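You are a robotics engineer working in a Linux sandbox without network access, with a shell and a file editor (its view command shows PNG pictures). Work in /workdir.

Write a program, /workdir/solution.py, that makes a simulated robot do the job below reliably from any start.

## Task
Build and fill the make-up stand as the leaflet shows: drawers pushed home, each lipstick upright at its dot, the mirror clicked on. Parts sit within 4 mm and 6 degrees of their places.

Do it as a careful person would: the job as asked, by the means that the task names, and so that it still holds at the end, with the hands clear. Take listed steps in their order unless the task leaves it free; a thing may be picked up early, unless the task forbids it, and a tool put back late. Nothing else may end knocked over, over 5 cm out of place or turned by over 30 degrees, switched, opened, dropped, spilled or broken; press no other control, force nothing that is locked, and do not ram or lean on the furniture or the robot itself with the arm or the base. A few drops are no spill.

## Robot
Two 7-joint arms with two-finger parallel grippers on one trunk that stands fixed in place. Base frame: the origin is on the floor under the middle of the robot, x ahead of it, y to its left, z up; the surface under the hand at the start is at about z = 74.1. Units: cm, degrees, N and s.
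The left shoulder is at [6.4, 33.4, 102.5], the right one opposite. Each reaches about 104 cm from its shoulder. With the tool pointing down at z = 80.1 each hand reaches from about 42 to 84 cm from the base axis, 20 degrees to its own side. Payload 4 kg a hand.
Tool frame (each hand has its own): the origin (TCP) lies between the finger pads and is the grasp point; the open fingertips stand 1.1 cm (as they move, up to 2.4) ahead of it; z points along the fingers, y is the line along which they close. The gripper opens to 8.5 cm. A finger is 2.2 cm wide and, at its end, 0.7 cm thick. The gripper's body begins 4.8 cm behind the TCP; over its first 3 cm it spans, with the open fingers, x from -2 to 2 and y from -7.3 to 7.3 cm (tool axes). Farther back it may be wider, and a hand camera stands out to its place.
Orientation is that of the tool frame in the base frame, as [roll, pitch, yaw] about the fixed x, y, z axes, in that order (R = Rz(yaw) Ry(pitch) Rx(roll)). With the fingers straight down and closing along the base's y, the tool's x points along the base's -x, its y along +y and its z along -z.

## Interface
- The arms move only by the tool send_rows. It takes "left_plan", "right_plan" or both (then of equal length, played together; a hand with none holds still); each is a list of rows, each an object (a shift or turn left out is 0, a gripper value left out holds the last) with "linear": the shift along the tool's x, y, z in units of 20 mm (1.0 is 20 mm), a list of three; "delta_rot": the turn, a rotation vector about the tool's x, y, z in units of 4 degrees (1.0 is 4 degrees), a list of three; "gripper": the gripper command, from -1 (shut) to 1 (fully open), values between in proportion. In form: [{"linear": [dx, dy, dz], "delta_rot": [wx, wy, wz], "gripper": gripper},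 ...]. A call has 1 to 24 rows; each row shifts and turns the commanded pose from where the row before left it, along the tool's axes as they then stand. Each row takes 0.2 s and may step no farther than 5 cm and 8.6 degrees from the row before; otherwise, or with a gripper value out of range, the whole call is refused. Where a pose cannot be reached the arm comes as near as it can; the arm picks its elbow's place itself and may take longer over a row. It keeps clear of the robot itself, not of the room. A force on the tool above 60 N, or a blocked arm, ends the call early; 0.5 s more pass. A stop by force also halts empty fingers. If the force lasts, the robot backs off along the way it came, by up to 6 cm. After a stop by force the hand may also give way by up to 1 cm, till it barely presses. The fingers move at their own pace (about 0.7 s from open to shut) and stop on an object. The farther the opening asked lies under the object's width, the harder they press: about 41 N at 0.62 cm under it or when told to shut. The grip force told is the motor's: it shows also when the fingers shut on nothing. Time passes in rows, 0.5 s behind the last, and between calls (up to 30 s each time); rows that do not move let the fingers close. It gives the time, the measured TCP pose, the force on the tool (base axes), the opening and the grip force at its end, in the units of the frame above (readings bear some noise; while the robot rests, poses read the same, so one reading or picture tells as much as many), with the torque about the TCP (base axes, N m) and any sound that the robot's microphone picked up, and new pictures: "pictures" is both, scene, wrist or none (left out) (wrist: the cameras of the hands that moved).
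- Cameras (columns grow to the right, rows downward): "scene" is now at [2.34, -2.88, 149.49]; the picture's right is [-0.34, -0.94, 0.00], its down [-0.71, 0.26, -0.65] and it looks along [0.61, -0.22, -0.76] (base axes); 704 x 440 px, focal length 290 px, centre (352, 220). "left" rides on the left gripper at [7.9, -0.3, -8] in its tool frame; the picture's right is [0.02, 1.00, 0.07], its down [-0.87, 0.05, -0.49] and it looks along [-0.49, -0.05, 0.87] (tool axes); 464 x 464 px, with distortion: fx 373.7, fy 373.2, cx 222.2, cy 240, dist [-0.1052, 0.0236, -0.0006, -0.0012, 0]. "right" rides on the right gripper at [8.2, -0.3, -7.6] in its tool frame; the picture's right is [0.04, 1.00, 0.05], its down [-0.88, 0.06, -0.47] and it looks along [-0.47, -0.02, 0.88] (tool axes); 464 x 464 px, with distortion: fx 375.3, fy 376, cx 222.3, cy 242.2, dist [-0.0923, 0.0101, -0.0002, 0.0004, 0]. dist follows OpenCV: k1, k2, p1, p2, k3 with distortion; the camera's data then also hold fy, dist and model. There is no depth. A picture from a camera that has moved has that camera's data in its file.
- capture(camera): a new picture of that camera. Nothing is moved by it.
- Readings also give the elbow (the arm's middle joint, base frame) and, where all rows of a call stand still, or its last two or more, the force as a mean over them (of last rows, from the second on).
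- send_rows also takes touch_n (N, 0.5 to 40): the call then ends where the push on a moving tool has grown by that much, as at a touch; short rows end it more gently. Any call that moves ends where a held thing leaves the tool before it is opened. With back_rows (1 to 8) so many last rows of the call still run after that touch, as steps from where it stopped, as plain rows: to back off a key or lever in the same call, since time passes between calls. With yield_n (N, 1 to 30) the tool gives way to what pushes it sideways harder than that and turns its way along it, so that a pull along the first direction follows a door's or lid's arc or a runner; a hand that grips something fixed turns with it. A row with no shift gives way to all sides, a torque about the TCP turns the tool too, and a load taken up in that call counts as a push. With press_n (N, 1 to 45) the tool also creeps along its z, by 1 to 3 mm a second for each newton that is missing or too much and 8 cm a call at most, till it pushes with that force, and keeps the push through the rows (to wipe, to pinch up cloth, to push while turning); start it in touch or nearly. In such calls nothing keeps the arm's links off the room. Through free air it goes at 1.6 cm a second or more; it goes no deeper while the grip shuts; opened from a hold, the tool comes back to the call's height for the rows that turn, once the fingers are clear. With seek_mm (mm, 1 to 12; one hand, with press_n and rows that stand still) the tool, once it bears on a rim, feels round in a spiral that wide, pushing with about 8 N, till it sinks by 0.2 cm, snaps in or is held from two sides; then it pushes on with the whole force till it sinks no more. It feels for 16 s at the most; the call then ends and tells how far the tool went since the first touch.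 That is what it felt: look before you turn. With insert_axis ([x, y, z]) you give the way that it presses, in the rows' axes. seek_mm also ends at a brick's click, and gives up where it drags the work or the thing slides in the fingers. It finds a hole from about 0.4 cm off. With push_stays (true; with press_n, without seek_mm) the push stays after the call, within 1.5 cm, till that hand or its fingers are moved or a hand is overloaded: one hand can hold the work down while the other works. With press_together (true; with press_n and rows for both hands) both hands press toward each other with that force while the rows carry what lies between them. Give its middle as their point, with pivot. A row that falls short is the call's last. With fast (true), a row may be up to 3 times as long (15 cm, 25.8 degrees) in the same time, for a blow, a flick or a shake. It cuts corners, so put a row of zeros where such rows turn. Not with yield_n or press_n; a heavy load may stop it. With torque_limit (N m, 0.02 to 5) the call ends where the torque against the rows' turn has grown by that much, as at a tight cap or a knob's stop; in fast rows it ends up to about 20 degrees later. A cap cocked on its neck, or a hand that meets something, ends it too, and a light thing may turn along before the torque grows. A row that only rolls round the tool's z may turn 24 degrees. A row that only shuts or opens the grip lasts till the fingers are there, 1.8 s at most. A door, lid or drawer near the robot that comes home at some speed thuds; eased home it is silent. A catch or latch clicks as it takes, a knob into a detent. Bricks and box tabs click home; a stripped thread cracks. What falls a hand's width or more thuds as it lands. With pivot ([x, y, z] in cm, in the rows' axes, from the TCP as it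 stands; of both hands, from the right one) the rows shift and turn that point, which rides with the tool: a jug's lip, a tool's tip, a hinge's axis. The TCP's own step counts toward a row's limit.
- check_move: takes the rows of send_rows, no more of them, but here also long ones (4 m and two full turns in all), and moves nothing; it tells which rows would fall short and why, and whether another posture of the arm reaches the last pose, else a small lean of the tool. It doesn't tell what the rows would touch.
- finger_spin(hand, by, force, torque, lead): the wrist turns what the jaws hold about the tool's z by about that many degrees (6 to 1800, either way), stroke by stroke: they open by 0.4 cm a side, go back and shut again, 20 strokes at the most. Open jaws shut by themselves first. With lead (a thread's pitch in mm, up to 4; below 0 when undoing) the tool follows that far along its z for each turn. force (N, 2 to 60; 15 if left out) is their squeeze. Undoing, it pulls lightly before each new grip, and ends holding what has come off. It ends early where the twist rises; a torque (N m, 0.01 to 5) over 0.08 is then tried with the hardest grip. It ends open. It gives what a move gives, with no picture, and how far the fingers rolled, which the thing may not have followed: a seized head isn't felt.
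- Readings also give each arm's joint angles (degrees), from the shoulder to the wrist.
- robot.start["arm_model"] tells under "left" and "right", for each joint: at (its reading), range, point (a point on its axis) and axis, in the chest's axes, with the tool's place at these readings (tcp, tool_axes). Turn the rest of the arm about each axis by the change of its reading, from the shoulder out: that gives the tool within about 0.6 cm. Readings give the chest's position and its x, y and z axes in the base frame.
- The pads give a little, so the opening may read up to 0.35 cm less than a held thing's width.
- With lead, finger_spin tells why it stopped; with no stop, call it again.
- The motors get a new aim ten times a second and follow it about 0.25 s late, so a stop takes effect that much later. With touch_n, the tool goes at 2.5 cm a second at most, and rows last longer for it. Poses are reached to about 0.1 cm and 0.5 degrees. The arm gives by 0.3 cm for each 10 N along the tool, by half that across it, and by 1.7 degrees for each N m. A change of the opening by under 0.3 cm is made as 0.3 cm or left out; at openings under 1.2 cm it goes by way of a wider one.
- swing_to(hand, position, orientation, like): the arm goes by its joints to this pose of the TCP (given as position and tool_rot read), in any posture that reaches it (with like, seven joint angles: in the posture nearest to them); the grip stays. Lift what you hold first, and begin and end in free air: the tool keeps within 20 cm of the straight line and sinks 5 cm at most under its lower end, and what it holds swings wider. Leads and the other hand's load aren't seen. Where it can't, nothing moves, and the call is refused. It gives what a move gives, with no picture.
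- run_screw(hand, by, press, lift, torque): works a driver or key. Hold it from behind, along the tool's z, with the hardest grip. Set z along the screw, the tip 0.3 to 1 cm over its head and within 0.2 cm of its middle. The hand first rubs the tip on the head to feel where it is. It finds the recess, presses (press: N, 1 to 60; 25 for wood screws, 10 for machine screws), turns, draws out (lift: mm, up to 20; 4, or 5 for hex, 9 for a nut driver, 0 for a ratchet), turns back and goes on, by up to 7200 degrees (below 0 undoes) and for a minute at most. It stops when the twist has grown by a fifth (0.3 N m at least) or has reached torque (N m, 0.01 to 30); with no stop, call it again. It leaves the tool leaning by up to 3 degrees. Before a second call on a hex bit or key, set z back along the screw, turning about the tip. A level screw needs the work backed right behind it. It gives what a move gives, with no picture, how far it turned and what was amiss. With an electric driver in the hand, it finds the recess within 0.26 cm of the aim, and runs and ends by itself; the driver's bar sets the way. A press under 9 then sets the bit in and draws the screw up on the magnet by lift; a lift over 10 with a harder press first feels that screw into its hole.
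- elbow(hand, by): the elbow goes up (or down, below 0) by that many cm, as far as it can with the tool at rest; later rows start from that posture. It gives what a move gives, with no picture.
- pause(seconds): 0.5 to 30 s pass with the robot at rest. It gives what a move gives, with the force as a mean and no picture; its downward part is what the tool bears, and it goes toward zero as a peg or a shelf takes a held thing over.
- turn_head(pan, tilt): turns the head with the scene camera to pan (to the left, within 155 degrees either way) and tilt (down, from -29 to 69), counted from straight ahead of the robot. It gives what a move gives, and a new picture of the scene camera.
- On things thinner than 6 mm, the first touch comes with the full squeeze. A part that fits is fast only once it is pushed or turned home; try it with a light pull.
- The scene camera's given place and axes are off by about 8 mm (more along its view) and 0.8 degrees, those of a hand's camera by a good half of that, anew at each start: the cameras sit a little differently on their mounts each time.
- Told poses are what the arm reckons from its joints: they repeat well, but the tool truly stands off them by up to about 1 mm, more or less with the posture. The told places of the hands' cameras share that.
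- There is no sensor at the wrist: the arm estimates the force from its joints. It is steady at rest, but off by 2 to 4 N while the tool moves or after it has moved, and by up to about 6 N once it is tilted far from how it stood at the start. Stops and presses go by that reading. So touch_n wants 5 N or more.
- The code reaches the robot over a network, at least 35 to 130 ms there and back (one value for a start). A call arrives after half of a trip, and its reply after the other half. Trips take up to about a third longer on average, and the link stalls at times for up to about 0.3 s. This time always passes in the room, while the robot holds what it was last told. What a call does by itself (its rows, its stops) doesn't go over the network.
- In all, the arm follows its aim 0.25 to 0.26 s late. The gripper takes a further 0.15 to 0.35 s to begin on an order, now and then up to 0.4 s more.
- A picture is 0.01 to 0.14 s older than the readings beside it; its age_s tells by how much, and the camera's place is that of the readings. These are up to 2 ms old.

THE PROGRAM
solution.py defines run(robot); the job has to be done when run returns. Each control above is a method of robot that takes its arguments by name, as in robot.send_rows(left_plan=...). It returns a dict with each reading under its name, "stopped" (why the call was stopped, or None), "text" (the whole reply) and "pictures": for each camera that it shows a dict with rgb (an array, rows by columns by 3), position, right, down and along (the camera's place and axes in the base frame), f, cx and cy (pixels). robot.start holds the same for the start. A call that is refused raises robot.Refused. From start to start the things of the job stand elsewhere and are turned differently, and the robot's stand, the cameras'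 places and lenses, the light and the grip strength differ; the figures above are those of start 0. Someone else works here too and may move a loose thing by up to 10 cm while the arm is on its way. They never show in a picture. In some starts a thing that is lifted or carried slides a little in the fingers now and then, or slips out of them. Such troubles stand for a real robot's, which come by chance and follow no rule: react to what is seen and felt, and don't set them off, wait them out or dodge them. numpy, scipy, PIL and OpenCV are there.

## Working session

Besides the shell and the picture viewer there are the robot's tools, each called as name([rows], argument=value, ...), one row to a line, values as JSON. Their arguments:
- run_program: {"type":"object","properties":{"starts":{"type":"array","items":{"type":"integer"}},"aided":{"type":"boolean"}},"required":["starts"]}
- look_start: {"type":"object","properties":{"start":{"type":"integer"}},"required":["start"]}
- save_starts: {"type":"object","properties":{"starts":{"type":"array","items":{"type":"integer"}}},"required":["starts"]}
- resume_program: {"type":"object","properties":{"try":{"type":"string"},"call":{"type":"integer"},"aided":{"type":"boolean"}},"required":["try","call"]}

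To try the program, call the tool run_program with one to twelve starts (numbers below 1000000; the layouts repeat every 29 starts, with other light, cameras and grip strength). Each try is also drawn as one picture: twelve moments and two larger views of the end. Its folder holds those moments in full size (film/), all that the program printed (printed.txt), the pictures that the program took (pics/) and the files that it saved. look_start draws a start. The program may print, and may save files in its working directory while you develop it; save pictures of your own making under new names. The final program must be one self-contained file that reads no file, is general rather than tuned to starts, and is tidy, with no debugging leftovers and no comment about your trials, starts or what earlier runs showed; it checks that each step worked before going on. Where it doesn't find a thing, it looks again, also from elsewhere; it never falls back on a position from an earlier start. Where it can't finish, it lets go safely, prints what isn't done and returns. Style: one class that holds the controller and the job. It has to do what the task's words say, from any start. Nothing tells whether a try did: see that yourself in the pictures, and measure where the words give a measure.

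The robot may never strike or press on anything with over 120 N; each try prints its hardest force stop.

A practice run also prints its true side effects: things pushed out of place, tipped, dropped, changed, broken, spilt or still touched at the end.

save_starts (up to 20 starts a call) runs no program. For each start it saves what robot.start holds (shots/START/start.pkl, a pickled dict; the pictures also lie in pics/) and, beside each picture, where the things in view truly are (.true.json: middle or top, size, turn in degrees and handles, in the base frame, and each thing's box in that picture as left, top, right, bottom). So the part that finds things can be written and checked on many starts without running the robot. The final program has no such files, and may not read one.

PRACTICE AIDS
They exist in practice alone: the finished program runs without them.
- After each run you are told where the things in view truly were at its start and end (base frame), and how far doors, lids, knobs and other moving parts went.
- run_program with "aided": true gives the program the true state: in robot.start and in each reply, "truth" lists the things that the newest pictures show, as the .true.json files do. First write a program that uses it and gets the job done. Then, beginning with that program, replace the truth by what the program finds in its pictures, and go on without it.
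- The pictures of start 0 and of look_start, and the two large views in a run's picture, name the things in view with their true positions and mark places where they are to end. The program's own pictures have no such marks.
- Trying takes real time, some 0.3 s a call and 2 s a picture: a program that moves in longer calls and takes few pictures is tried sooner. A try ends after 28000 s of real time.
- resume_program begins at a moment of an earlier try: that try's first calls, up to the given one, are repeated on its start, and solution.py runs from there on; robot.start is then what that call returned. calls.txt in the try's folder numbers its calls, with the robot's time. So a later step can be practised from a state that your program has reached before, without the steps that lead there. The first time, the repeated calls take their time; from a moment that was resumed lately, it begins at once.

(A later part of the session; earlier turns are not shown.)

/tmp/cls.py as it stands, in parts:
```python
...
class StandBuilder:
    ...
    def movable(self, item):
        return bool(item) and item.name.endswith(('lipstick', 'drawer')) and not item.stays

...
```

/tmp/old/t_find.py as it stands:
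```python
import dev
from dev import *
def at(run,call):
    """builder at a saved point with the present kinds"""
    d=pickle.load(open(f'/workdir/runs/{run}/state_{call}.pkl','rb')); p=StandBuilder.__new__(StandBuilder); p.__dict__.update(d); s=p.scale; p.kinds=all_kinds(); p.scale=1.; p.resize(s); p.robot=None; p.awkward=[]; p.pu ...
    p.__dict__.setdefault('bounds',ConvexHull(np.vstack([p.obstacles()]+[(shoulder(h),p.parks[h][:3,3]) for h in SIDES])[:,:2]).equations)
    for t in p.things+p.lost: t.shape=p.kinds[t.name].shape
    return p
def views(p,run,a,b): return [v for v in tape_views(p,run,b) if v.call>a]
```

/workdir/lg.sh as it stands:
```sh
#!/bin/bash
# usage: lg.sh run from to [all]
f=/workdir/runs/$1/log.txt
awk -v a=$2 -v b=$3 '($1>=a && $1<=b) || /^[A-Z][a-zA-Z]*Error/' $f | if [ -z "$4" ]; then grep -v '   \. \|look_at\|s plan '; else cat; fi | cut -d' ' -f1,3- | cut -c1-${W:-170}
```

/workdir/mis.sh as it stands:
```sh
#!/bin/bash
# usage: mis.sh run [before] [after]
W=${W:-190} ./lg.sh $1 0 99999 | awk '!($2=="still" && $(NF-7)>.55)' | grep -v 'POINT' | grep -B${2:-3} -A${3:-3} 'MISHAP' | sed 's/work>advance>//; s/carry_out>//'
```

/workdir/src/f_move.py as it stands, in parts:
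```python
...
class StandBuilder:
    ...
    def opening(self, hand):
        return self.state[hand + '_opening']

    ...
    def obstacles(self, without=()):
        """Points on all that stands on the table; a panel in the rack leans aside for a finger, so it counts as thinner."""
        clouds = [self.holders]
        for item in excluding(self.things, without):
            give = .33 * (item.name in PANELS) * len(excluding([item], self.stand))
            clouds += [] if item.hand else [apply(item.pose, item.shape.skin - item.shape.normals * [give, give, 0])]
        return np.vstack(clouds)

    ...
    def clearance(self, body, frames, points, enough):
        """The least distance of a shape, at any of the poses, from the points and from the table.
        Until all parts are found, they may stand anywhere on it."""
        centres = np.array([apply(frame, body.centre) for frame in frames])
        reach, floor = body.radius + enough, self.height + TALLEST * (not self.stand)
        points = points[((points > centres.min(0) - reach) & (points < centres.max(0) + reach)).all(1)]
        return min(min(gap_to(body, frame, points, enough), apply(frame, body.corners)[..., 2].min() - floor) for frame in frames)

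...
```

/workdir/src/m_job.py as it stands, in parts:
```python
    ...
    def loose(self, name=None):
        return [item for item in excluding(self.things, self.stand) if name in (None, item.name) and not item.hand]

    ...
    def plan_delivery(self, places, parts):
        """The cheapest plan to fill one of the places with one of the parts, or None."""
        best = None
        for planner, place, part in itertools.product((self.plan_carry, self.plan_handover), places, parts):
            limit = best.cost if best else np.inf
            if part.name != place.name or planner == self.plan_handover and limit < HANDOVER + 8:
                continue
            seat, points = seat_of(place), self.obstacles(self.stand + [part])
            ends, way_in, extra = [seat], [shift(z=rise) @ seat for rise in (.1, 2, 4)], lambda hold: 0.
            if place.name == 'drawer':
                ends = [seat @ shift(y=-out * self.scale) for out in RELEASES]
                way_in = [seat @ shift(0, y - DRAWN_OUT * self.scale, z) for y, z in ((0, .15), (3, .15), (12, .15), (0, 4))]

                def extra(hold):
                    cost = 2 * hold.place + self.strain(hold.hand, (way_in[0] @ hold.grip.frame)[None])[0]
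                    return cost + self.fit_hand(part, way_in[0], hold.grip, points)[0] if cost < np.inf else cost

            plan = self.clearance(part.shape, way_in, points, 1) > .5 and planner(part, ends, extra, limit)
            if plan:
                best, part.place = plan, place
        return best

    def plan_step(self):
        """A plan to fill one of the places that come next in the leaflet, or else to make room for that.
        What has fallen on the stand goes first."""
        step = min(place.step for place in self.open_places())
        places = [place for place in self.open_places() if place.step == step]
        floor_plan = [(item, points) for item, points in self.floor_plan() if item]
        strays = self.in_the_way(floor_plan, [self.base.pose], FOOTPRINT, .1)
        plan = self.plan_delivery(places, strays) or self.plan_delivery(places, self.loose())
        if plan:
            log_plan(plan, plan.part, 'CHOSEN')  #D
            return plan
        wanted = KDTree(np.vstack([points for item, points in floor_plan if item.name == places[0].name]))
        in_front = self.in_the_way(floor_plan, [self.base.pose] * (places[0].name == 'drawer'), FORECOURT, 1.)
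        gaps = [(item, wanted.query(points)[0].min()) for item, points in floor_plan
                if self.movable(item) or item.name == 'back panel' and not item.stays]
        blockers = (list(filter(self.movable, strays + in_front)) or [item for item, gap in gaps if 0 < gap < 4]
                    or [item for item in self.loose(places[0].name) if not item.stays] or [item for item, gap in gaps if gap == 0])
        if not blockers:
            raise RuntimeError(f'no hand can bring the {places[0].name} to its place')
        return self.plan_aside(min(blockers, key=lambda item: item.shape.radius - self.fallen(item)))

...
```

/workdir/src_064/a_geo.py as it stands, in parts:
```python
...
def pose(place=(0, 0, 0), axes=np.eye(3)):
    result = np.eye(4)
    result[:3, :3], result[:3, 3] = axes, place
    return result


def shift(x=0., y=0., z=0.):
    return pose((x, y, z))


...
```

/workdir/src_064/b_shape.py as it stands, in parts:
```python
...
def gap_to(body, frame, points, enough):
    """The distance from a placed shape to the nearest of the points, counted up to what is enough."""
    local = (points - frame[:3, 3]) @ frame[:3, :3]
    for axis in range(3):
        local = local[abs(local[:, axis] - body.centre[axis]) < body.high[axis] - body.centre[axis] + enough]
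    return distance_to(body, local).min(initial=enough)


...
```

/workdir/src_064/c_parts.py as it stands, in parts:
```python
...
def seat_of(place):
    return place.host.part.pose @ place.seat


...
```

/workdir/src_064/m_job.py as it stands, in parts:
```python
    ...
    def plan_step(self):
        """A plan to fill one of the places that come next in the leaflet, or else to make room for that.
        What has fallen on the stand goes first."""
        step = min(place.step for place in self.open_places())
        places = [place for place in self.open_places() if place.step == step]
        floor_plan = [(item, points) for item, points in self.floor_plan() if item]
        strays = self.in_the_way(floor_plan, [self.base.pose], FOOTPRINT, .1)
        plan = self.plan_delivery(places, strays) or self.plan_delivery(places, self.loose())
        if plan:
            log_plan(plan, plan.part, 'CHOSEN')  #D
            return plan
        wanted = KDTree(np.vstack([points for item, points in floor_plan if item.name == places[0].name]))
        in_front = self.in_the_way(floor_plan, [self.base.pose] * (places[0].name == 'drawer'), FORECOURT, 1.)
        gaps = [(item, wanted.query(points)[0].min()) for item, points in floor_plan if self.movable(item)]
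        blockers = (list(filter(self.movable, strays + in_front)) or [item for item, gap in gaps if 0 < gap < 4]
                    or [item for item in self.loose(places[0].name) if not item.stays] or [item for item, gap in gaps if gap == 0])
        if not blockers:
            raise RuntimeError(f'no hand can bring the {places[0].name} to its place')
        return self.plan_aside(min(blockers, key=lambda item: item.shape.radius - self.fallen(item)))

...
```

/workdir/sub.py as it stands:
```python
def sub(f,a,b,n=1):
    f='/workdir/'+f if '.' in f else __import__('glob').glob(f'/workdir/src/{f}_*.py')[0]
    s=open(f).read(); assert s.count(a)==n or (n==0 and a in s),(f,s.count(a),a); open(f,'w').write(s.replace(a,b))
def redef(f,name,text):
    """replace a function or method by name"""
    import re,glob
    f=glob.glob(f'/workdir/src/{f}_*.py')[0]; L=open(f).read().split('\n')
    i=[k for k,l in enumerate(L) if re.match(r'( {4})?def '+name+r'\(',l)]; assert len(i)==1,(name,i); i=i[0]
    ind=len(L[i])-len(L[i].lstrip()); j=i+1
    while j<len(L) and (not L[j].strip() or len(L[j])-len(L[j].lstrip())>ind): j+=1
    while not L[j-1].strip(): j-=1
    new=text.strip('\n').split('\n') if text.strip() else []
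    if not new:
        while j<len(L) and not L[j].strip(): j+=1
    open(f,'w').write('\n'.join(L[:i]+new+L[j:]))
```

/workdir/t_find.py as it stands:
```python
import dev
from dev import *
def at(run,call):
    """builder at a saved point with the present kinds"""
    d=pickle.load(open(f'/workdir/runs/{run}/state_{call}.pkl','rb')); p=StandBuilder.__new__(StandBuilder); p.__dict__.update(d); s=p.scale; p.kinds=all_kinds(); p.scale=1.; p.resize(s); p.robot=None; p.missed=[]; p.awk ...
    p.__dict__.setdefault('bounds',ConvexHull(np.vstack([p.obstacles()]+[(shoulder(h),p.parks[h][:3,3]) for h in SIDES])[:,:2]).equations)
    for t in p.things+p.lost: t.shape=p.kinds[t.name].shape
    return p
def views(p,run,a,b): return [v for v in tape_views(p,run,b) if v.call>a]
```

```bash
cd /workdir && grep -c "self.opening(hand) + 1))" src/j_put.py; cat > e28.py <<'EOF'
from sub import *
sub('m', """        gaps = [(item, wanted.query(points)[0].min()) for item, points in floor_plan if self.movable(item)]
""", """        gaps = [(item, wanted.query(points)[0].min()) for item, points in floor_plan
                if self.movable(item) or item.name == 'back panel' and not item.stays]
""")
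EOF
python e28.py; echo /workdir/runs/065_start160/state_408.pkl > resume.txt; python build.py go_on; sed -n 100,150p src/c_parts.py
```

```text
1
2689 lines
def all_kinds():
    """Each kind of thing: how many ways round it looks the same, its grips, the depth of its seat, the ways in which it
    may fall, and how high it stands at first and how deep in its holder."""
    def kind(items, symmetry, holds=(), depth=0., falls=tipped(X, 25, 50, 72, 90, 108), stance=pose(), sunk=0.):
        return Record(shape=shape(items), symmetry=symmetry, stance=stance, sunk=sunk, depth=depth, falls=falls,
                      turns=np.array([turn(Z, 360 * i / symmetry) for i in range(symmetry)]),
                      grips=[grip for grip in holds if symmetry == 1 or grip.closing[2] or not grip.flip])

    raised, cup, leaning = shift(z=.38), CUP_TOP - DECK_TOP, (0, 18, 36, 54, 72, 90)
    upright = (grips(.8, X, [0], [0, -2, 2, -4.6, 4.6], [5.2, 6.2]) + grips(.8, X, [0], [0], [6.95], 4)
               + grips(.8, X, [0], [0], [DEEP_GRIP], 8) + grips(.8, X, [0], [0], [7.7], 30)
               + low_grips(STOREY, Z, [0], [-4.2, 4.2], [TAB + STOREY / 2], .4))
    panel = grips(.6, Y, [-2.5, 2.5, -5, 5, -8, 8], [0], [4.4, 5.5]) + low_grips(6.47, Z, [0, -4, 4, -8, 8], [0], [3.27], .3, [0])
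    deck = (grips(4.2, Y, [0], [-.3], [2.3]) + grips(4.2, Y, [0], [-.3], [2.7], 4) + grips(4.2, Y, [-2.8, 2.8], [-.3], [2.3, 2.7], 28)
            + grips(4.2, Y, [-7, 7], [-.3], [2.3, 2.7], 46) + grips(2.36, X, [0], [CUP_Y], [2.7, 3.1], 40, range(-65, 66, 5)))
    drawer = (grips(.39, Y, [-2.4, 2.4], [-5.8], [4]) + grips(.39, Y, [0], [5.8], [4], 3)
              + grips(.39, X, [-5.15, 5.15], [-3.5], [4], 9) + grips(1.5, X, [0], [-7.4, -7.9], [3.1], 6, range(-30, 211, 15))
              + grips(2.05, Z, [0], [-7.4], [3.08], 9, range(-90, 91, 30)))
    brush = grips(1.2, Y, [0], [0], [7, 6, 8, 4.5]) + low_grips(1.2, Y, [0], [0], [7, 3.5], .6)
    post = grips(1.2, Y, [0], [0], [5.4]) + low_grips(1.2, Y, [0], [0], [5.4, 2], .6)
    mirror = grips(1.2, Y, [0], [0], [6.7]) + low_grips(1.72, X, [0], [0], [.2], .86)
    lipstick = (grips(1.88, Y, [0], [0], [5.3]) + low_grips(1.88, Y, [0], [0], [5.3, 1.8], .94)
                + grips(7.1, Z, [0, -.4, .4], [0], [3.55], 24, [0], .3) + grips(1.88, Y, [0], [0], [3.5], 16, (-105, -90, -75, 75, 90, 105), .35))
    return {
        'base': kind(base_items(), 1, falls=()),
        'upright': kind(upright_items(), 2, upright, TAB, tipped(Y, *leaning) + [turn(X, 28) @ turn(Y, 90)], raised, 1.2),
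        'back panel': kind(box(12, .3, (.03, 6.5), 'white'), 2, panel, TAB,
                           tipped(X, *leaning) + [turn(Y, 20) @ turn(X, 90)], raised),
        'deck': kind(deck_items(), 1, deck, TAB, ()),
        'drawer': kind(drawer_items(), 1, drawer, falls=tipped(X, -90, -15, 15, 180) + tipped(Y, -90, -15, 15, 90)),
        'powder brush': kind(brush_items('ebony', 'sable', (9.5, 10.6, 12.8, 13.4), (.9, 1.3, .9)),
                             ROUND, brush, cup, stance=raised, sunk=2.3),
        'shadow brush': kind(brush_items('teal', 'cream', (9.5, 11.1, 11.8), (.55, .35)), ROUND, brush, cup, stance=raised, sunk=2.3),
        'post': kind(box(.6, .6, (0, POST_TOP), 'gold') + rod(0, 0, (POST_TOP, POST_TOP + PIN), .29, 'gold'),
                     4, post, cup, stance=raised, sunk=2.3),
        'mirror': kind(mirror_items(), 2, mirror, PIN, tipped(X, 20, 45, 70, 90, 105), shift(z=.9)),
        'leaflet': kind(leaflet_items(), 1, falls=(), stance=turn(X, -30)),
        **{shade + ' lipstick': kind(lipstick_items(shade), ROUND, lipstick, HOLDER_TOP - HOLE_FLOOR) for shade in SHADES}}


def resting(body, turned):
    """The pose in which a shape, so turned, lies on the floor of its frame."""
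    corners = apply(turned, body.corners)
    return shift(*-apply(turned, body.centre)[:2], -corners[..., 2].min()) @ turned


def seat_of(place):
    return place.host.part.pose @ place.seat


def fingertip(opening):
```

resume_program(try="065_start160", call=408)

```text
start 160: the program ran to its end; ended at 597 s after 172 calls; force stops 0; side effects: none; picture: runs/067_start160/film.png
truly, at the start (base frame, cm): make-up stand base middle [64.8, -19.9, 74.3], turned -21.0 degrees; upright panel middle [78.5, 17.1, 77.5], turned 31.0 degrees; upright panel middle [75.3, 15.1, 77.5], turned 31.0 degrees; upright panel middle [72.1, 13.2, 77.5], turned 31.0 degrees; white back panel middle [81.5, 16.7, 77.1], turned 120.0 degrees; pink drawer middle [56.2, -0.9, 76.3], turned -115.0 degrees; pink drawer middle [83.1, -3.1, 76.3], turned -134.0 degrees; top deck middle [72.5, -59.1, 75.4], turned -85.0 degrees; ruby lipstick middle [53.3, -34.2, 77.0], turned 24.0 degrees; rose lipstick middle [52.8, -53.2, 77.0], turned 93.0 degrees; coral lipstick middle [60.6, -55.4, 77.0], turned 49.0 degrees; plum lipstick middle [51.3, -56.3, 77.0], turned -59.0 degrees; cocoa lipstick middle [49.0, -39.3, 77.0], turned -14.0 degrees; onyx lipstick middle [67.4, -40.2, 77.0], turned -20.0 degrees; black powder brush middle [41.1, -40.7, 80.3], turned -59.0 degrees; teal shadow brush middle [37.7, -58.9, 79.6], turned -154.0 degrees
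truly, at the end (base frame, cm): make-up stand base middle [61.6, -14.2, 74.3], turned -169.0 degrees; upright panel middle [61.6, -14.3, 77.7], turned 10.0 degrees; upright panel middle [50.9, -16.3, 77.7], turned 11.0 degrees; upright panel middle [72.4, -12.3, 77.7], turned -170.0 degrees; white back panel middle [73.9, 28.0, 76.7], turned 169.0 degrees; pink drawer middle [82.1, -35.9, 76.3], turned 154.0 degrees; pink drawer middle [83.1, -3.1, 76.3], turned -134.0 degrees; top deck middle [72.5, -59.1, 75.4], turned -85.0 degrees; ruby lipstick middle [53.3, -34.2, 77.0], turned 24.0 degrees; rose lipstick middle [52.8, -53.2, 77.0], turned 93.0 degrees; plum lipstick middle [51.3, -56.3, 77.0], turned -59.0 degrees; cocoa lipstick middle [49.0, -39.3, 77.0], turned -14.0 degrees; onyx lipstick middle [67.4, -40.2, 77.0], turned -20.0 degrees; black powder brush middle [41.1, -40.7, 80.3], turned -59.0 degrees; teal shadow brush middle [38.8, -53.0, 79.6], turned 152.0 degrees; black powder brush middle [39.6, -48.9, 80.3], turned -80.0 degrees
Mishap: the fingers did not close on the upright.
Mishap: no hand can put the upright aside.
or('recovered')
                                                        ^^^^^^^^^^^^^^^^^^^^^^^^^^^
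EOFError: recovered

calls 580 real 196
```

```bash
cd /workdir && python build.py && ./mis.sh 065_start167 6 3 | grep -v likeliest | cut -c1-200 | head -90
```

```text
2636 lines
153 short upright 0.08
155 measure upright 0.73 [0 -0.04 -0.05 -0.06 -0.03 0.05] base 0.84 [-0.01 0.02 -0.01 0.01 0.03 -0.05] [-0.01 0.02 0.05 -0.06 0.01 0.01]
159 measure upright 0.79 [0.01 -0.05 0.12 -0.29 0.1 -0.02] base 0.87 [0.02 -0.05 0 0 -0.05 0.05] [-0.03 0.03 0.04 -0.1 0.01 0.01]
159 PLACED upright [0.02 -0.01 -0.04 -0.15 -0.01 0.38]
159 CHOSEN upright left [0 0 5.2] 10 13.56 1.10 left [0 0 5.2] 10 0.27 3.20 meet None cost 13.83
165 measure upright 0.87 [0.44 -0.01 0 0.1 0.22 2.86]
171 MISHAP the fingers met something on their way to the upright fetch>grasp
213 measure base 0.80 [0.01 0.02 -0.08 0.02 0.13 0.08] [-0.03 -0.03 0.02 0.02 0 -0.01] [0.02 -0.06 0.04 0.05 -0.06 0] [0.01 -0.04 0.02 0.03 0.05 -0.03]
213 CHOSEN upright left [0 0 7.7] 0 20.89 1.30 left [0 0 7.7] 0 17.23 3.20 meet None cost 38.13
218 measure upright 0.86 [-0.03 0.06 0.01 -0.01 0.26 0.18]
229 MISHAP stopped in row 3 (left hand): the held thing left the tool insert>poise>travel>cross>move>play
270 measure base 0.56 [0 -0.01 -0.01 -0.02 0 -0.03] [0.04 0.02 0.02 0 -0.05 0.04] [0 -0.01 0.06 0.03 -0.05 0.01] [-0.01 -0.01 0.04 -0.04 0.07 0.01]
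270 still upright 0.47 316.65 [0.31 0.16 -0.05 -1.41 1.95 -1.53]
275 measure upright 0.36 [0.26 0.08 0.02 0.43 1.8 -0.39] [-0.02 -0.01 -0.01 0 -0.02 -0.01]
--
361 measure upright 0.78 [-0.05 -0.01 0.02 0.01 0.26 -0.07] base 0.75 [0.02 0.01 -0.02 -0.01 -0.01 -0.01] [-0.01 0 -0.02 0.01 -0.03 0]
361 PLACED upright [-0.01 0.06 0.02 -0.01 -0.37 -0.02]
361 jobs [14, 14, 10, 24, 10, 30, 10, 30, 42, 30, 28, 28, 30, 42, 16, 16, 17, 17, 10, 12]
361 stand 1 stay 34.02 best 34.02 34.02 [55.15 -0.12 73.43 0 0 -88.7] [55.15 -0.12 73.43 0 0 -88.7]
361 CHOSEN upright right [0 0 6.2] 0 7.10 3.20 right [0 0 6.2] 0 0.72 3.20 meet None cost 7.82
368 measure upright 0.42 [0.04 0.15 0 -0.17 -0.2 -1.29]
368 MISHAP the upright is not where it was approach
402 measure base 0.79 [0.12 -0.01 -0.07 0.03 0.07 -0.01] [0.03 -0.04 -0.03 0.08 0.08 0.03] [0.03 -0.04 -0.04 0.09 0.07 0.03] [-0.04 -0.05 0.11 0.04 0.06 0.04]
410 measure upright 0.76 [-0.74 -0.14 -0.21 0.16 -1.37 -0.59] [0.02 -0.02 0 0.03 0.04 0.01]
410 CHOSEN upright right [0 2 6.2] 0 10.35 3.20 right [0 2 6.2] 0 1.90 3.20 meet None cost 12.26
417 measure upright 0.77 [0.11 0.07 0.01 0.23 -0.04 -0.27]
429 measure upright 0.79 [-0.03 0 -0.03 -0.02 0.26 0.03] base 0.85 [-0.11 -0.05 0.09 0.06 0.06 1.63] [-0.02 -0.01 -0.06 -0.02 0 -0.01]
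434 short upright -1.27
438 measure upright 0.29 [-0.11 -0.11 -0.03 -1.01 -1.19 -0.56] base 0.81 [-0.02 0 0 0.06 0.04 0.03] [-0.01 -0.01 -0.01 -0.03 0 -0.03]
438 measure upright 0.28 [-0.11 -0.05 -0.03 -0.09 -1.16 -0.59] base 0.80 [0 0 0 0.05 0.02 0] [-0.01 0 -0.01 -0.03 0 -0.02]
442 measure upright 0.43 [-0.05 -0.02 0.1 -0.31 0.21 0] base 0.79 [0.03 0.01 0 0.07 0.02 -0.03] [-0.01 0.01 -0.01 -0.07 0.02 0.02]
442 MISHAP the upright is not in its place look_over
477 measure base 0.81 [0.01 0 -0.05 0 -0.03 0] [0.01 -0.02 -0.02 0.05 0 -0.03] [0 -0.03 -0.03 0.06 0 -0.04] [0 -0.01 -0.02 0.01 -0.01 -0.02]
477 still upright 0.41 412.02 [0.1 -0.18 0.3 -0.5 1.03 -0.01]
487 measure upright 0.19 [0.04 -0.07 0.03 -0.1 0.15 0.07] [-0.02 -0.02 -0.01 0.02 -0.03 0]
--
564 short upright 0.10
566 measure upright 0.72 [-0.01 0.01 -0.03 -0.07 0.03 0.03] base 0.83 [-0.03 0.01 0 0 0 0] [0.01 -0.02 -0.03 0 -0.07 0.05]
570 measure upright 0.76 [-0.01 -0.04 0.12 -0.66 -0.23 -0.04] base 0.83 [0 -0.02 0 -0.02 0 -0.02] [0.02 -0.02 -0.02 -0.02 -0.09 0.05]
570 PLACED upright [0.04 -0.02 -0.01 -0.02 0.01 -0.03]
570 CHOSEN upright right [0 0 5.2] 0 0.35 3.20 right [0 0 5.2] 0 0.34 3.20 meet None cost 0.69
577 measure upright 0.32 [0.4 0.01 0 -0.03 0.09 -0.18]
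577 MISHAP the upright is not where it was approach
618 measure base 0.79 [-0.02 0.02 -0.08 0.02 0.04 0.01] [0.03 -0.01 0.03 0.06 -0.06 -0.01] [0.01 -0.02 0.05 0.14 -0.05 -0.02] [0 -0.03 0.05 0 0.05 -0.07]
618 still upright 0.22 440.70 [0.04 -0.27 -0.07 -0.09 -0.18 -0.12]
626 measure upright 0.13 [-0.4 -0.09 -0.06 -0.41 -0.68 -0.59] [0 0.01 0 -0.02 0 0]
636 measure upright 0.32 [-0.24 -0.05 0.01 -2.22 -2.54 2.27] [0 0 0 0 -0.01 -0.01] [-0.01 0 0 0 -0.01 -0.01]
636 REFOUND upright [53.79 13.4 73.78 161.4 89.9 -117.9]
636 MISHAP no hand can put the upright aside plan_step>plan_aside
636 NUDGE upright left -4.34 [45.71 15.3 76.23 180 -20 95.7] [5.97 0.6 0]
679 measure base 0.82 [0.04 -0.02 -0.08 -0.16 0.08 0.02] [0.03 0.03 0.01 0.01 -0.03 0.05] [-0.03 -0.01 0.03 -0.03 -0.07 -0.01] [-0.03 -0.01 0.03 -0.03 -0.07 -0.02]
679 still upright 0.51 563.20 [-0.03 0.23 -0.12 -8.67 0.64 -0.19]
686 measure upright 0.61 [0.08 0.12 -0.07 -8.81 -0.16 -0.05] [0.03 0.01 -0.04 0.01 0.03 0.01]
686 MISHAP no hand can put the upright aside plan_step>plan_aside
686 NUDGE upright right -0.38 [50.95 16.81 76.23 180 -20 89.5] [6 -0.05 0]
730 measure base 0.82 [-0.01 -0.02 -0.05 -0.09 0.07 0.04] [-0.03 0 0.02 0 0 -0.05] [-0.02 -0.02 0.01 0 -0.04 -0.03] [-0.02 -0.03 0.01 0 -0.05 -0.01]
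730 ASIDE drawer [73.84 1.05 73.43 0 0 170.5]
735 measure drawer 0.86 [0.01 0.01 0.01 0.16 -0.1 0.02]
749 measure drawer 0.76 [0 0.01 0.01 0.1 0.04 -0.02] [0 -0.01 -0.01 -0.02 -0.01 -0.01]
755 MISHAP no hand can put the upright aside plan_step>plan_aside
755 NUDGE upright left -3.01 [55.45 19.55 76 180 0 -14] [5.82 -1.45 0]
799 measure base 0.82 [0.04 0 -0.03 -0.04 -0.02 -0.03] [0.05 0.03 -0.03 0 0.01 0.06] [-0.01 -0.01 0.03 -0.03 -0.05 -0.02] [-0.01 -0.01 0.03 -0.03 -0.05 -0.03]
799 CHOSEN upright left [0 4.2 3.7] -90 23.27 7.20 right [0 0 6.2] 10 0.84 3.20 meet [55.59 1.64 88.15 13.5 19.5 -103.9] cost 51.80
--
1102 short ruby lipstick 0.01
1106 measure ruby lipstick 0.80 [0 -0.01 0.08 0.6 0.53 0] deck 0.82 [0.01 0.01 0 -0.02 -0.02 0.04] [0.03 0.03 -0.03 -0.06 -0.03 0.04]
1106 PLACED ruby lipstick [-0.02 -0.04 0.05 -0.37 0.84 0]
1106 CHOSEN onyx lipstick right [0 0 5.3] -10 0.43 4.30 right [0 0 5.3] -10 0.39 4.30 meet None cost 0.83
1110 ELBOW right [2 56 38 58 -27 66 -31] [-13 53 0 57 8 63 -50]
1112 measure onyx lipstick 0.76 [0 0.12 0 0.08 0.07 0]
1119 MISHAP stopped in row 4 (right hand): the held thing left the tool insert>poise>travel>cross>move>play
1160 measure deck 0.80 [0 0 -0.01 0.01 0 0.01] [0.01 0.03 -0.01 0.02 -0.01 -0.02] [-0.01 -0.01 -0.01 -0.01 0.03 0] [-0.01 -0.03 0.03 -0.04 0.03 -0.03]
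1173 REFOUND onyx lipstick [65.52 -26.85 74.39 90.2 1.1 -55.8]
```

```bash
cd /workdir && ./mis.sh 065_start161 22 6 | grep -v likeliest | cut -c1-220 | head -40
```

```text
81 CHOSEN upright left [0 0 5.2] -10 1.43 3.20 left [0 0 5.2] -10 0.46 3.20 meet None cost 1.89
86 measure upright 0.83 [-0.06 -0.3 -0.01 0.04 0.18 1]
98 measure upright 0.73 [0 0.27 -0.4 -1.13 0.26 -0.08] base 0.80 [-0.02 -0.03 0.03 -0.04 0.04 0.07] [0.03 -0.19 -0.11 0.49 -0.09 0.11]
103 short upright 0.13
105 measure upright 0.69 [0.02 0.17 -0.44 -0.14 0.08 -0.32] base 0.75 [0.02 0.02 -0.05 0 -0.08 0.05] [0 -0.21 -0.07 0.51 -0.09 0.07]
109 measure upright 0.65 [0.07 -0.21 0.46 0.08 -0.15 0.07] base 0.64 [-0.04 -0.02 0.04 -0.08 0.06 -0.04] [0 0 -0.1 0.06 -0.09 0.11]
109 PLACED upright [0.03 -0.19 0.27 0 0.06 0.37]
109 CHOSEN upright left [0 4.6 5.2] -10 2.91 3.20 left [0 4.6 5.2] -10 2.64 3.20 meet None cost 5.55
113 measure upright 0.61 [-0.11 -0.05 0.01 0.03 0.01 1.89]
125 measure upright 0.73 [0 0.02 0.03 -0.18 0 0] base 0.61 [0.04 0.01 -0.05 0.01 0.18 -0.05] [0 0 -0.21 0.07 0.1 0.02]
131 short upright 0.53
134 measure upright 0.81 [0 0.29 -0.4 0.21 0.27 -0.03] base 0.58 [-0.05 0.26 -0.02 -0.03 -0.18 0.17] [-0.06 -0.24 -0.05 0.46 -0.24 0.11]
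136 short upright 0.01
140 measure upright 0.66 [0 0.2 -0.04 -0.01 0.01 0.01] base 0.61 [0.05 0.01 0.03 0.05 0.01 -0.17] [0.1 -0.05 -0.01 0.12 0.13 -0.01]
145 measure upright 0.79 [0 0.23 -0.34 -0.11 0.16 0] base 0.58 [-0.01 0.02 -0.02 -0.04 -0.12 0.27] [-0.05 -0.23 -0.03 0.4 -0.17 0.15]
147 short upright 0.13
151 measure upright 0.66 [0 0.12 -0.14 0.07 0.03 0.01] base 0.59 [0.02 -0.02 -0.01 0.1 0.08 -0.02] [0.04 -0.12 0.13 0.1 0.05 0]
156 measure upright 0.75 [0 0.04 0.01 -0.29 0.08 -0.02] base 0.61 [-0.02 -0.02 0.01 0.03 0.18 0] [0.01 -0.05 -0.2 0.06 0.12 0.03]
162 short upright 0.40
165 measure upright 0.81 [0 0.34 -0.45 0.36 0.24 -0.02] base 0.57 [0.18 0.36 0 -0.02 -0.19 0.12] [-0.02 -0.25 -0.07 0.47 -0.22 0.12]
168 short upright 0.03
172 measure upright 0.62 [0 0.2 -0.07 0.05 0.01 0.01] base 0.56 [0.18 -0.07 0 0.05 0.06 0.58] [0.04 -0.13 0.04 0.15 0.07 0]
173 MISHAP the upright does not go in insert
211 measure base 0.77 [-0.13 0.06 0.14 -0.01 -0.23 0.03] [-0.05 0.02 0.07 -0.11 -0.02 -0.04] [-0.09 0 -0.01 0.22 -0.01 -0.05] [-0.09 0 -0.02 0 -0.15 -0.07]
220 measure upright 0.72 [0 0.17 -0.23 -0.33 0.08 0.02] base 0.74 [-0.13 0.04 -0.07 0.03 -0.17 -0.07] [0.08 -0.11 -0.12 0.39 0.01 0.15]
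224 short upright 0.12
228 measure upright 0.69 [0 0.22 -0.3 -0.2 0.08 0.03] base 0.72 [0.01 0.05 -0.11 0.06 0.06 -0.07] [0.09 -0.24 -0.05 0.28 0.05 0.02]
232 measure upright 0.77 [0.03 0.06 0.06 0.5 0.35 0.11] base 0.74 [0 -0.02 -0.05 0 -0.03 0.06] [0.05 -0.26 -0.03 0.36 0.08 0]
232 PLACED upright [0.05 -0.01 0.01 -0.09 0.52 0.08]
--
312 measure back panel 0.90 [-0.01 0 0 -0.02 0.02 0]
320 measure back panel 0.90 [-0.04 0 -0.27 -0.19 -0.15 0] [-0.06 -0.07 -0.11 0.2 -0.12 -0.02]
325 ASIDE back panel [62 42 73.6 0 0 -15.2]
329 measure back panel 0.88 [-0.01 0 0 0.01 -0.03 0]
337 measure back panel 0.90 [-0.04 0 -0.28 -0.19 -0.12 0.01] [-0.06 -0.07 -0.12 0.21 -0.13 -0.02]
343 ASIDE back panel [62 42 73.6 0 0 -15.2]
347 measure back panel 0.90 [-0.01 0 0 -0.02 0 0]
355 measure back panel 0.90 [-0.04 0 -0.25 -0.18 -0.01 0.02] [-0.06 -0.07 -0.1 0.2 -0.13 -0.02]
362 ASIDE back panel [62 42 73.6 0 0 -15.2]
366 measure back panel 0.88 [-0.01 0 0 0 -0.04 0]
```

```bash
cd /workdir && grep -n "ASIDE\|MISHAP\|CHOSEN back\|PLACED back\|stand \|DRAG\|PULL" runs/065_start161/log.txt | cut -c1-170 | awk 'NR<14 || NR>52' ; grep -c "ASIDE back" runs/065_start161/log.txt; ./lg.sh 065_start161 285 312 | cut -c1-200 | head -30; grep -c "ASIDE" runs/06[0-5]*/log.txt | awk -F: '$2>4'
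```

```text
104:81 235s stand 1079 stay 59.38 best 71.38 59.38 [61.31 -9.94 73.63 0 0 23.9] [61.31 -9.94 73.63 0 0 23.9]
199:173 427s MISHAP the upright does not go in work>advance>carry_out>insert
270:232 518s ASIDE back panel [62 42 73.6 0 0 -15.2]
292:254 547s ASIDE back panel [62 42 73.6 0 0 -15.2]
312:273 569s ASIDE back panel [62 42 73.6 0 0 -15.2]
331:291 589s ASIDE back panel [62 42 73.6 0 0 -15.2]
349:308 610s ASIDE back panel [62 42 73.6 0 0 -15.2]
367:325 630s ASIDE back panel [62 42 73.6 0 0 -15.2]
386:343 649s ASIDE back panel [62 42 73.6 0 0 -15.2]
406:362 672s ASIDE back panel [62 42 73.6 0 0 -15.2]
426:381 696s ASIDE back panel [62 42 73.6 0 0 -15.2]
446:400 718s ASIDE back panel [62 42 73.6 0 0 -15.2]
466:419 743s ASIDE back panel [62 42 73.6 0 0 -15.2]
12
285 measure back panel 0.90 [-0.05 0 -0.27 -0.2 -0.04 0.01] [-0.06 -0.07 -0.11 0.21 -0.13 -0.02]
291 POINT 4
291 ASIDE back panel [62 42 73.6 0 0 -15.2]
295 measure back panel 0.88 [-0.01 0 0 0.01 -0.03 0]
303 measure back panel 0.89 [-0.02 0 -0.28 -0.19 -0.21 -0.01] [-0.06 -0.07 -0.1 0.21 -0.12 -0.02]
308 POINT 4
308 ASIDE back panel [62 42 73.6 0 0 -15.2]
312 measure back panel 0.90 [-0.01 0 0 -0.02 0.02 0]
runs/065_start161/log.txt:13
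```

```bash
cd /workdir && sed -n '262,272p;484,560p' runs/065_start161/log.txt | grep -v "   \. \|look_at" | cut -c1-200; ls runs/065_start161/state_*; cat t_why.py
```

```text
228 511s measure upright 0.69 [0 0.22 -0.3 -0.2 0.08 0.03] base 0.72 [0.01 0.05 -0.11 0.06 0.06 -0.07] [0.09 -0.24 -0.05 0.28 0.05 0.02]
232 516s measure upright 0.77 [0.03 0.06 0.06 0.5 0.35 0.11] base 0.74 [0 -0.02 -0.05 0 -0.03 0.06] [0.05 -0.26 -0.03 0.36 0.08 0]
232 516s PLACED upright [0.05 -0.01 0.01 -0.09 0.52 0.08]
232 516s POINT 4
232 518s plan back panel left [2.5 0 4.4] 0 1.20 3.00 left [2.5 0 4.4] 0 10.49 3.00 meet None cost 11.70
232 518s ASIDE back panel [62 42 73.6 0 0 -15.2]
438 764s POINT 4
438 766s plan back panel left [-2.5 0 4.4] 0 0.13 3.00 left [-2.5 0 4.4] 0 8.87 3.00 meet None cost 9.01
438 766s ASIDE back panel [62 42 73.6 0 0 -15.2]
442 769s measure back panel 0.89 [-0.01 0 0 0.01 -0.02 0]
448 775s MISHAP stopped in row 1 (left hand): the held thing left the tool work>advance>carry_out>set_down>travel>cross>move>play
448 775s POINT mishap
487 811s still base 0.71 1241.96 [0.03 -0.01 0.07 0.26 0.41 0.13]
487 811s measure base 0.76 [0.13 -0.08 0.08 -0.12 -0.12 0.01] [0.09 -0.05 -0.08 0.06 0.02 0.11] [-0.15 0 -0.04 -0.03 -0.1 -0.01] [0.02 -0.08 -0.18 0.07 -0.02 0.01]
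487 811s still upright 0.70 318.44 [0.02 0 0.01 0.03 -0.28 0.02]
487 811s still upright 0.68 349.94 [0 0.01 -0.04 -0.11 0.02 -0.04]
487 811s still upright 0.74 343.63 [0.02 -0.01 -0.01 -0.29 -0.21 -0.1]
487 812s still deck 0.80 2133.35 [-0.03 0.02 -0.03 0.11 -0.02 0.01]
487 812s still drawer 0.76 1266.96 [0.05 -0.01 0.01 0.24 -0.2 0.36]
487 812s still drawer 0.74 769.87 [0.05 -0.04 0 -0.3 0.05 0.06]
487 812s still ruby lipstick 0.83 223.48 [0.06 -0.02 -0.03 -0.08 -0.26 0]
487 812s still rose lipstick 0.81 157.01 [0.11 0.03 0 0.23 0.04 0]
487 812s still coral lipstick 0.87 67.30 [-0.01 -0.04 -0.09 -0.06 0.06 0]
487 812s still plum lipstick 0.83 181.10 [0.08 -0.03 -0.03 -0.08 -0.29 0]
487 812s still cocoa lipstick 0.82 320.61 [0.06 -0.01 -0.07 -0.06 -0.12 0]
487 812s still onyx lipstick 0.88 189.22 [0.08 0 -0.02 0.09 -0.25 0]
487 812s still shadow brush 0.85 94.48 [0.1 -0.05 0.01 -0.1 -0.25 0]
487 812s still shadow brush 0.87 98.50 [0.11 -0.08 -0.02 -0.35 -0.52 0]
487 812s still powder brush 0.85 80.32 [0.11 -0.05 -0.04 -0.03 0.01 0]
487 812s still powder brush 0.85 91.96 [0.12 -0.06 -0.02 -0.12 -0.32 0]
487 813s still mirror 0.69 143.96 [-0.02 -0.02 0.01 -0.33 -0.26 0.94]
487 813s still post 0.85 47.35 [0 -0.13 0.02 -0.24 0.03 -0.42]
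495 820s likeliest back panel 0.57 1 [61.39 41.94 73.53]
495 820s REFOUND back panel [61.39 41.94 73.61 -0.4 0 165]
495 820s POINT 4
495 821s plan back panel left [2.5 0 4.4] 0 3.02 3.00 left [2.5 0 4.4] 0 2.43 3.00 meet None cost 5.45
495 821s CHOSEN back panel left [2.5 0 4.4] 0 3.02 3.00 left [2.5 0 4.4] 0 2.43 3.00 meet None cost 5.45
500 825s measure back panel 0.84 [0 0 -0.01 -0.02 -0.04 0]
runs/065_start161/state_1024.pkl
runs/065_start161/state_1074.pkl
runs/065_start161/state_109.pkl
runs/065_start161/state_1112.pkl
runs/065_start161/state_1143.pkl
runs/065_start161/state_173.pkl
runs/065_start161/state_211.pkl
runs/065_start161/state_232.pkl
runs/065_start161/state_254.pkl
runs/065_start161/state_273.pkl
runs/065_start161/state_291.pkl
runs/065_start161/state_308.pkl
runs/065_start161/state_325.pkl
runs/065_start161/state_343.pkl
runs/065_start161/state_362.pkl
runs/065_start161/state_381.pkl
runs/065_start161/state_400.pkl
runs/065_start161/state_419.pkl
runs/065_start161/state_438.pkl
runs/065_start161/state_448.pkl
runs/065_start161/state_495.pkl
runs/065_start161/state_519.pkl
runs/065_start161/state_55.pkl
runs/065_start161/state_554.pkl
runs/065_start161/state_563.pkl
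runs/065_start161/state_595.pkl
runs/065_start161/state_610.pkl
runs/065_start161/state_630.pkl
runs/065_start161/state_662.pkl
runs/065_start161/state_690.pkl
runs/065_start161/state_716.pkl
runs/065_start161/state_739.pkl
runs/065_start161/state_764.pkl
runs/065_start161/state_794.pkl
runs/065_start161/state_81.pkl
runs/065_start161/state_821.pkl
runs/065_start161/state_831.pkl
runs/065_start161/state_878.pkl
runs/065_start161/state_935.pkl
runs/065_start161/state_964.pkl
runs/065_start161/state_998.pkl
from t_find import *
import collections
for a in sys.argv[1:]:
    run,call,name=a.split(':'); p=at(run,int(call)); p.size_grips()
    for part in [t for t in p.loose() if name in t.name]:
        print(run,part.name,'centre',apply(part.pose,part.shape.centre).round(1),'up',part.pose[2,:3].round(2),'table',round(p.height,2))
        pts=p.obstacles([part]); n=collections.Counter()
        for hand in SIDES:
            for g in p.kinds[part.name].grips:
                for h in p.holds(part,hand,[part.pose],g):
                    key=(hand,round(g.width,1)); n[key,'reach']+=1
                    c,o=p.fit_hand(part,h.pose,g,pts)
                    if c<np.inf: n[key,'fit']+=1; best=(g.point,g.lean,round(h.cost,1),round(c,1)); print('   ',hand,*best) if n[key,'fit']<4 else 0
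        print(dict(n))
```

```bash
cd /workdir && sed -n 1,20p src/c_parts.py; cat > t_bp.py <<'EOF'
from t_find import *
import dev
for call in (232,495):
    p=at('065_start161',call)
    part=p.loose('back panel')[0]; place=[q for q in p.places if q.name=='back panel'][0]
    seat=seat_of(place); pts=p.obstacles(p.stand+[part])
    way=[shift(z=r)@seat for r in (.1,2,4)]
    print(call,p.clearance(part.shape,way,pts,1), p.clearance(part.shape,way,np.zeros((1,3)),1), p.height, p.base.pose[:3,3], p.base.pose[2,:3], p.scale)
EOF
python t_bp.py 2>&1 | tail -4; cat src/h_hold.py
```

```text
# ---------------------------------------------------------------- the parts
# Each part's frame lies at the middle of its foot, as the part sits in the stand: x along the stand, y to its rear.
# The sizes are nominal; the kit's true scale is measured in the pictures.

SLOTS = (-11.8, 0., 11.8)
HOLES = (-9., -5.4, -1.8, 1.8, 5.4, 9.)
CUPS = {'powder brush': (-10., 10.), 'shadow brush': (-5.6, 5.6)}
BAYS = (-5.9, 5.9)
FOOTPRINT = np.array([(-13.2, 13.2), (-7.5, 7.5)])
FORECOURT = np.array([(-11.3, 11.3), (-21.6, -7.5)])  # where the drawers are led in
ROUND = 24  # the number of ways round in which a round part is tried
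DEEP_GRIP = 2.7  # how low an upright is held to slide the base by it
PANELS = ('upright', 'back panel')
SHADES = ('ruby', 'rose', 'coral', 'plum', 'cocoa', 'onyx')
SLOT_Y, GROOVE_Y, DRAWER_Y, HOLE_Y, DOT_Y, CUP_Y = .1, 6.55, .2, .1, -1.68, 5.2
BASE_TOP, TAB, STOREY, DECK_TOP, HOLE_FLOOR, HOLDER_TOP, CUP_TOP, POST_TOP, PIN = 1.4, .8, 5.8, .9, 1.3, 2.9, 3.7, 7., 1.25


232 0.4371378498179723 0.4371378498179723 73.63339793094488 [60.95 -9.59 73.48] [ 0.01 -0.    1.  ] 0.9613550482467056
495 0.6610952993168837 0.6610952993168837 73.63339793094488 [61.13 -9.6  73.63] [0. 0. 1.] 0.9613550482467056

    # ------------------------------------------------------------ measuring

    def measure(self, views, items, spreads, riders=()):
        """Fits things to close views, as the first view's arm reckons, and returns the support of each.
        The riders are fixed to the last thing, and help to place it if it is the base.
        As the arms may disagree widely, it is also tried to line up the views on the stand first."""
        def edges_of(item, among=views):
            set_poses(riders, [carrier.pose @ seat for seat in seats])
            helpers = sightings(among, riders if item is self.base else (), self.things)
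            return sightings(among, [item], self.things) + [riding(seen, item) for seen in helpers]

        carrier, trials = items[-1], []
        seats = [inverse(carrier.pose) @ rider.pose for rider in riders]
        free = [(item, self.spread(item, spread), item.pose) for item, spread in zip(items, spreads)]
        errors = [(view.error, ARM_ERROR, pose()) for view in views[1:]]
        records = [record for record, _, _ in free + errors] + list(riders)
        before = [record.pose for record in records]
        for lined_up in (False, True) if errors and carrier is self.landmark() else (False,):
            set_poses(records, before)
            if lined_up:
                search(edges_of(carrier, views[:1]), carrier, spreads[-1])
                for view in views[1:]:
                    search(edges_of(carrier, [view]), view.error, 2 * ARM_ERROR, camera_leverage)
            for item, spread, _ in free:
                search(edges_of(item), item, spread)
            for tolerances in ((3, 2, 1.5)[lined_up:], (1.2, 1, .8, .8)):
                adjust(sum(map(edges_of, items), []), free + errors, tolerances)
            shares = [support(edges_of(item))[0] for item in items]
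            trials.append((sum(shares) - .02 * lined_up, shares, [record.pose for record in records]))
        _, shares, after = max(trials, key=first_of)
        set_poses(records, after)
        log('measure', *[w for (i, _, p), s in zip(free, shares) for w in (i.name, s, difference(p, i.pose))], *[difference(pose(), v.error.pose) for v in views[1:]])  #D
        log_fit(self, items[0].name.split()[0], views, items)  #D
        return shares

    def best_guess(self, views, item, guesses, spread):
        """Puts a thing at the guess that the views bear out best. The first has the benefit of the doubt, and a held thing
        cannot gain by slipping out of sight."""
        trials, others, expected = [], excluding(self.things, [item]), 1.
        for guess in guesses:
            item.pose = guess
            if not trials or not self.overlaps(item, others):
                result = fit(item, views, self.spread(item, spread), others)
                expected += result.amount * bool(item.hand and not trials)
                weight = result.amount / (result.amount + 8) * min(result.amount / expected, 1) ** .5
                trials.append((result.support * weight + .04 * (not trials), item.pose))
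        item.pose = max(trials, key=first_of)[1]

    def landmark(self):
        """The part by which the whole stand is placed: the deck once it is on, else the base."""
        return [part for part in self.stand if part.name in ('base', 'deck')][-1]

    def measure_at_stand(self, views, items, spreads, doubt=1):
        """Measures things together with the stand, and returns the support of each."""
        landmark, before = self.landmark(), [part.pose for part in self.stand + items]
        riders, spread = excluding(self.stand, items + [landmark]), [.2 * doubt, .2 * doubt, .05, .1, .1, .8 * doubt]
        *shares, share = self.measure(views, items + [landmark], spreads + [spread], riders)
        if share < SURE - .05:
            set_poses(self.stand + items, before)
            raise RuntimeError('the stand is not where it was')
        for panel in riders if landmark is self.base and self.plan and not self.plan.failures else ():
            result = fit(Record(**vars(panel)), views, [.05, .05, .05, 1, 1, .5], excluding(self.things, [panel]))
            if result.support < .33 and result.amount > 20:
                raise RuntimeError(f'the {panel.name} may have left its slot')
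        return shares

    def shift_stand(self, change):
        for part in self.stand:
            part.pose = change @ part.pose

    def both_views(self, hand, part, up_to=(99, 99, 99)):
        """A picture of a part, up to these limits, by the hand that works on it, and one from the side by the other hand."""
        tool = self.tool(hand)
        points = apply(self.where(part), spread_out(part.shape.skin[(part.shape.skin < up_to).all(1)], 60))
        own_ray = unit(points.mean(0) - (tool @ self.mounts[hand].told)[:3, 3])
        across = (self.where(part) if part.name == 'drawer' else tool)[:3, 1]

        def dislike(rays):
            return 14 * (1 - abs(rays @ across)) + 20 * (rays @ own_ray) ** 2

        views = [self.picture(hand)] + self.look_at(points, 20 + part.shape.radius, dislike, [OTHER[hand]])
        if not self.held(hand) and support(sightings(views, [part], self.things))[1] < 4 * part.shape.radius:
            log('SECOND LOOK', support(sightings(views, [part], self.things))[1])  #D
            views += self.look_at(points, 20 + part.shape.radius, lambda rays: 0, [hand])
        return views
```

```bash
cd /workdir && grep -n "def gap_to" -A12 src/*.py | cut -c1-200; cat > e29.py <<'EOF'
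from sub import *
sub('m', """            plan = self.clearance(part.shape, way_in, points, 1) > .5 and planner(part, ends, extra, limit)
""", """            plan = all(gap_to(part.shape, frame, points, 1) > .5 for frame in way_in) and planner(part, ends, extra, limit)
""")
EOF
python e29.py; rm -rf src_068; cp -r src src_068; python build.py; cat drops.txt; df -h . | tail -1
```

```text
src/b_shape.py:132:def gap_to(body, frame, points, enough):
src/b_shape.py-133-    """The distance from a placed shape to the nearest of the points, counted up to what is enough."""
src/b_shape.py-134-    local = (points - frame[:3, 3]) @ frame[:3, :3]
src/b_shape.py-135-    for axis in range(3):
src/b_shape.py-136-        local = local[abs(local[:, axis] - body.centre[axis]) < body.high[axis] - body.centre[axis] + enough]
src/b_shape.py-137-    return distance_to(body, local).min(initial=enough)
src/b_shape.py-138-
src/b_shape.py-139-
src/b_shape.py-140-def plan_gaps(frames, points, area):
src/b_shape.py-141-    """The distances, seen from above, from a rectangle at each of the frames to each of the points."""
src/b_shape.py-142-    frames = np.asarray(frames)
src/b_shape.py-143-    local = (points - frames[:, None, :2, 3]) @ frames[:, :2, :2]
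src/b_shape.py-144-    return np.hypot(*(np.maximum(abs(local[..., i] - (low + high) / 2) - (high - low) / 2, 0) for i, (low, high) in enumerate(area)))
2636 lines
{}
/dev/vda        252G   41G   41G  50% /
```

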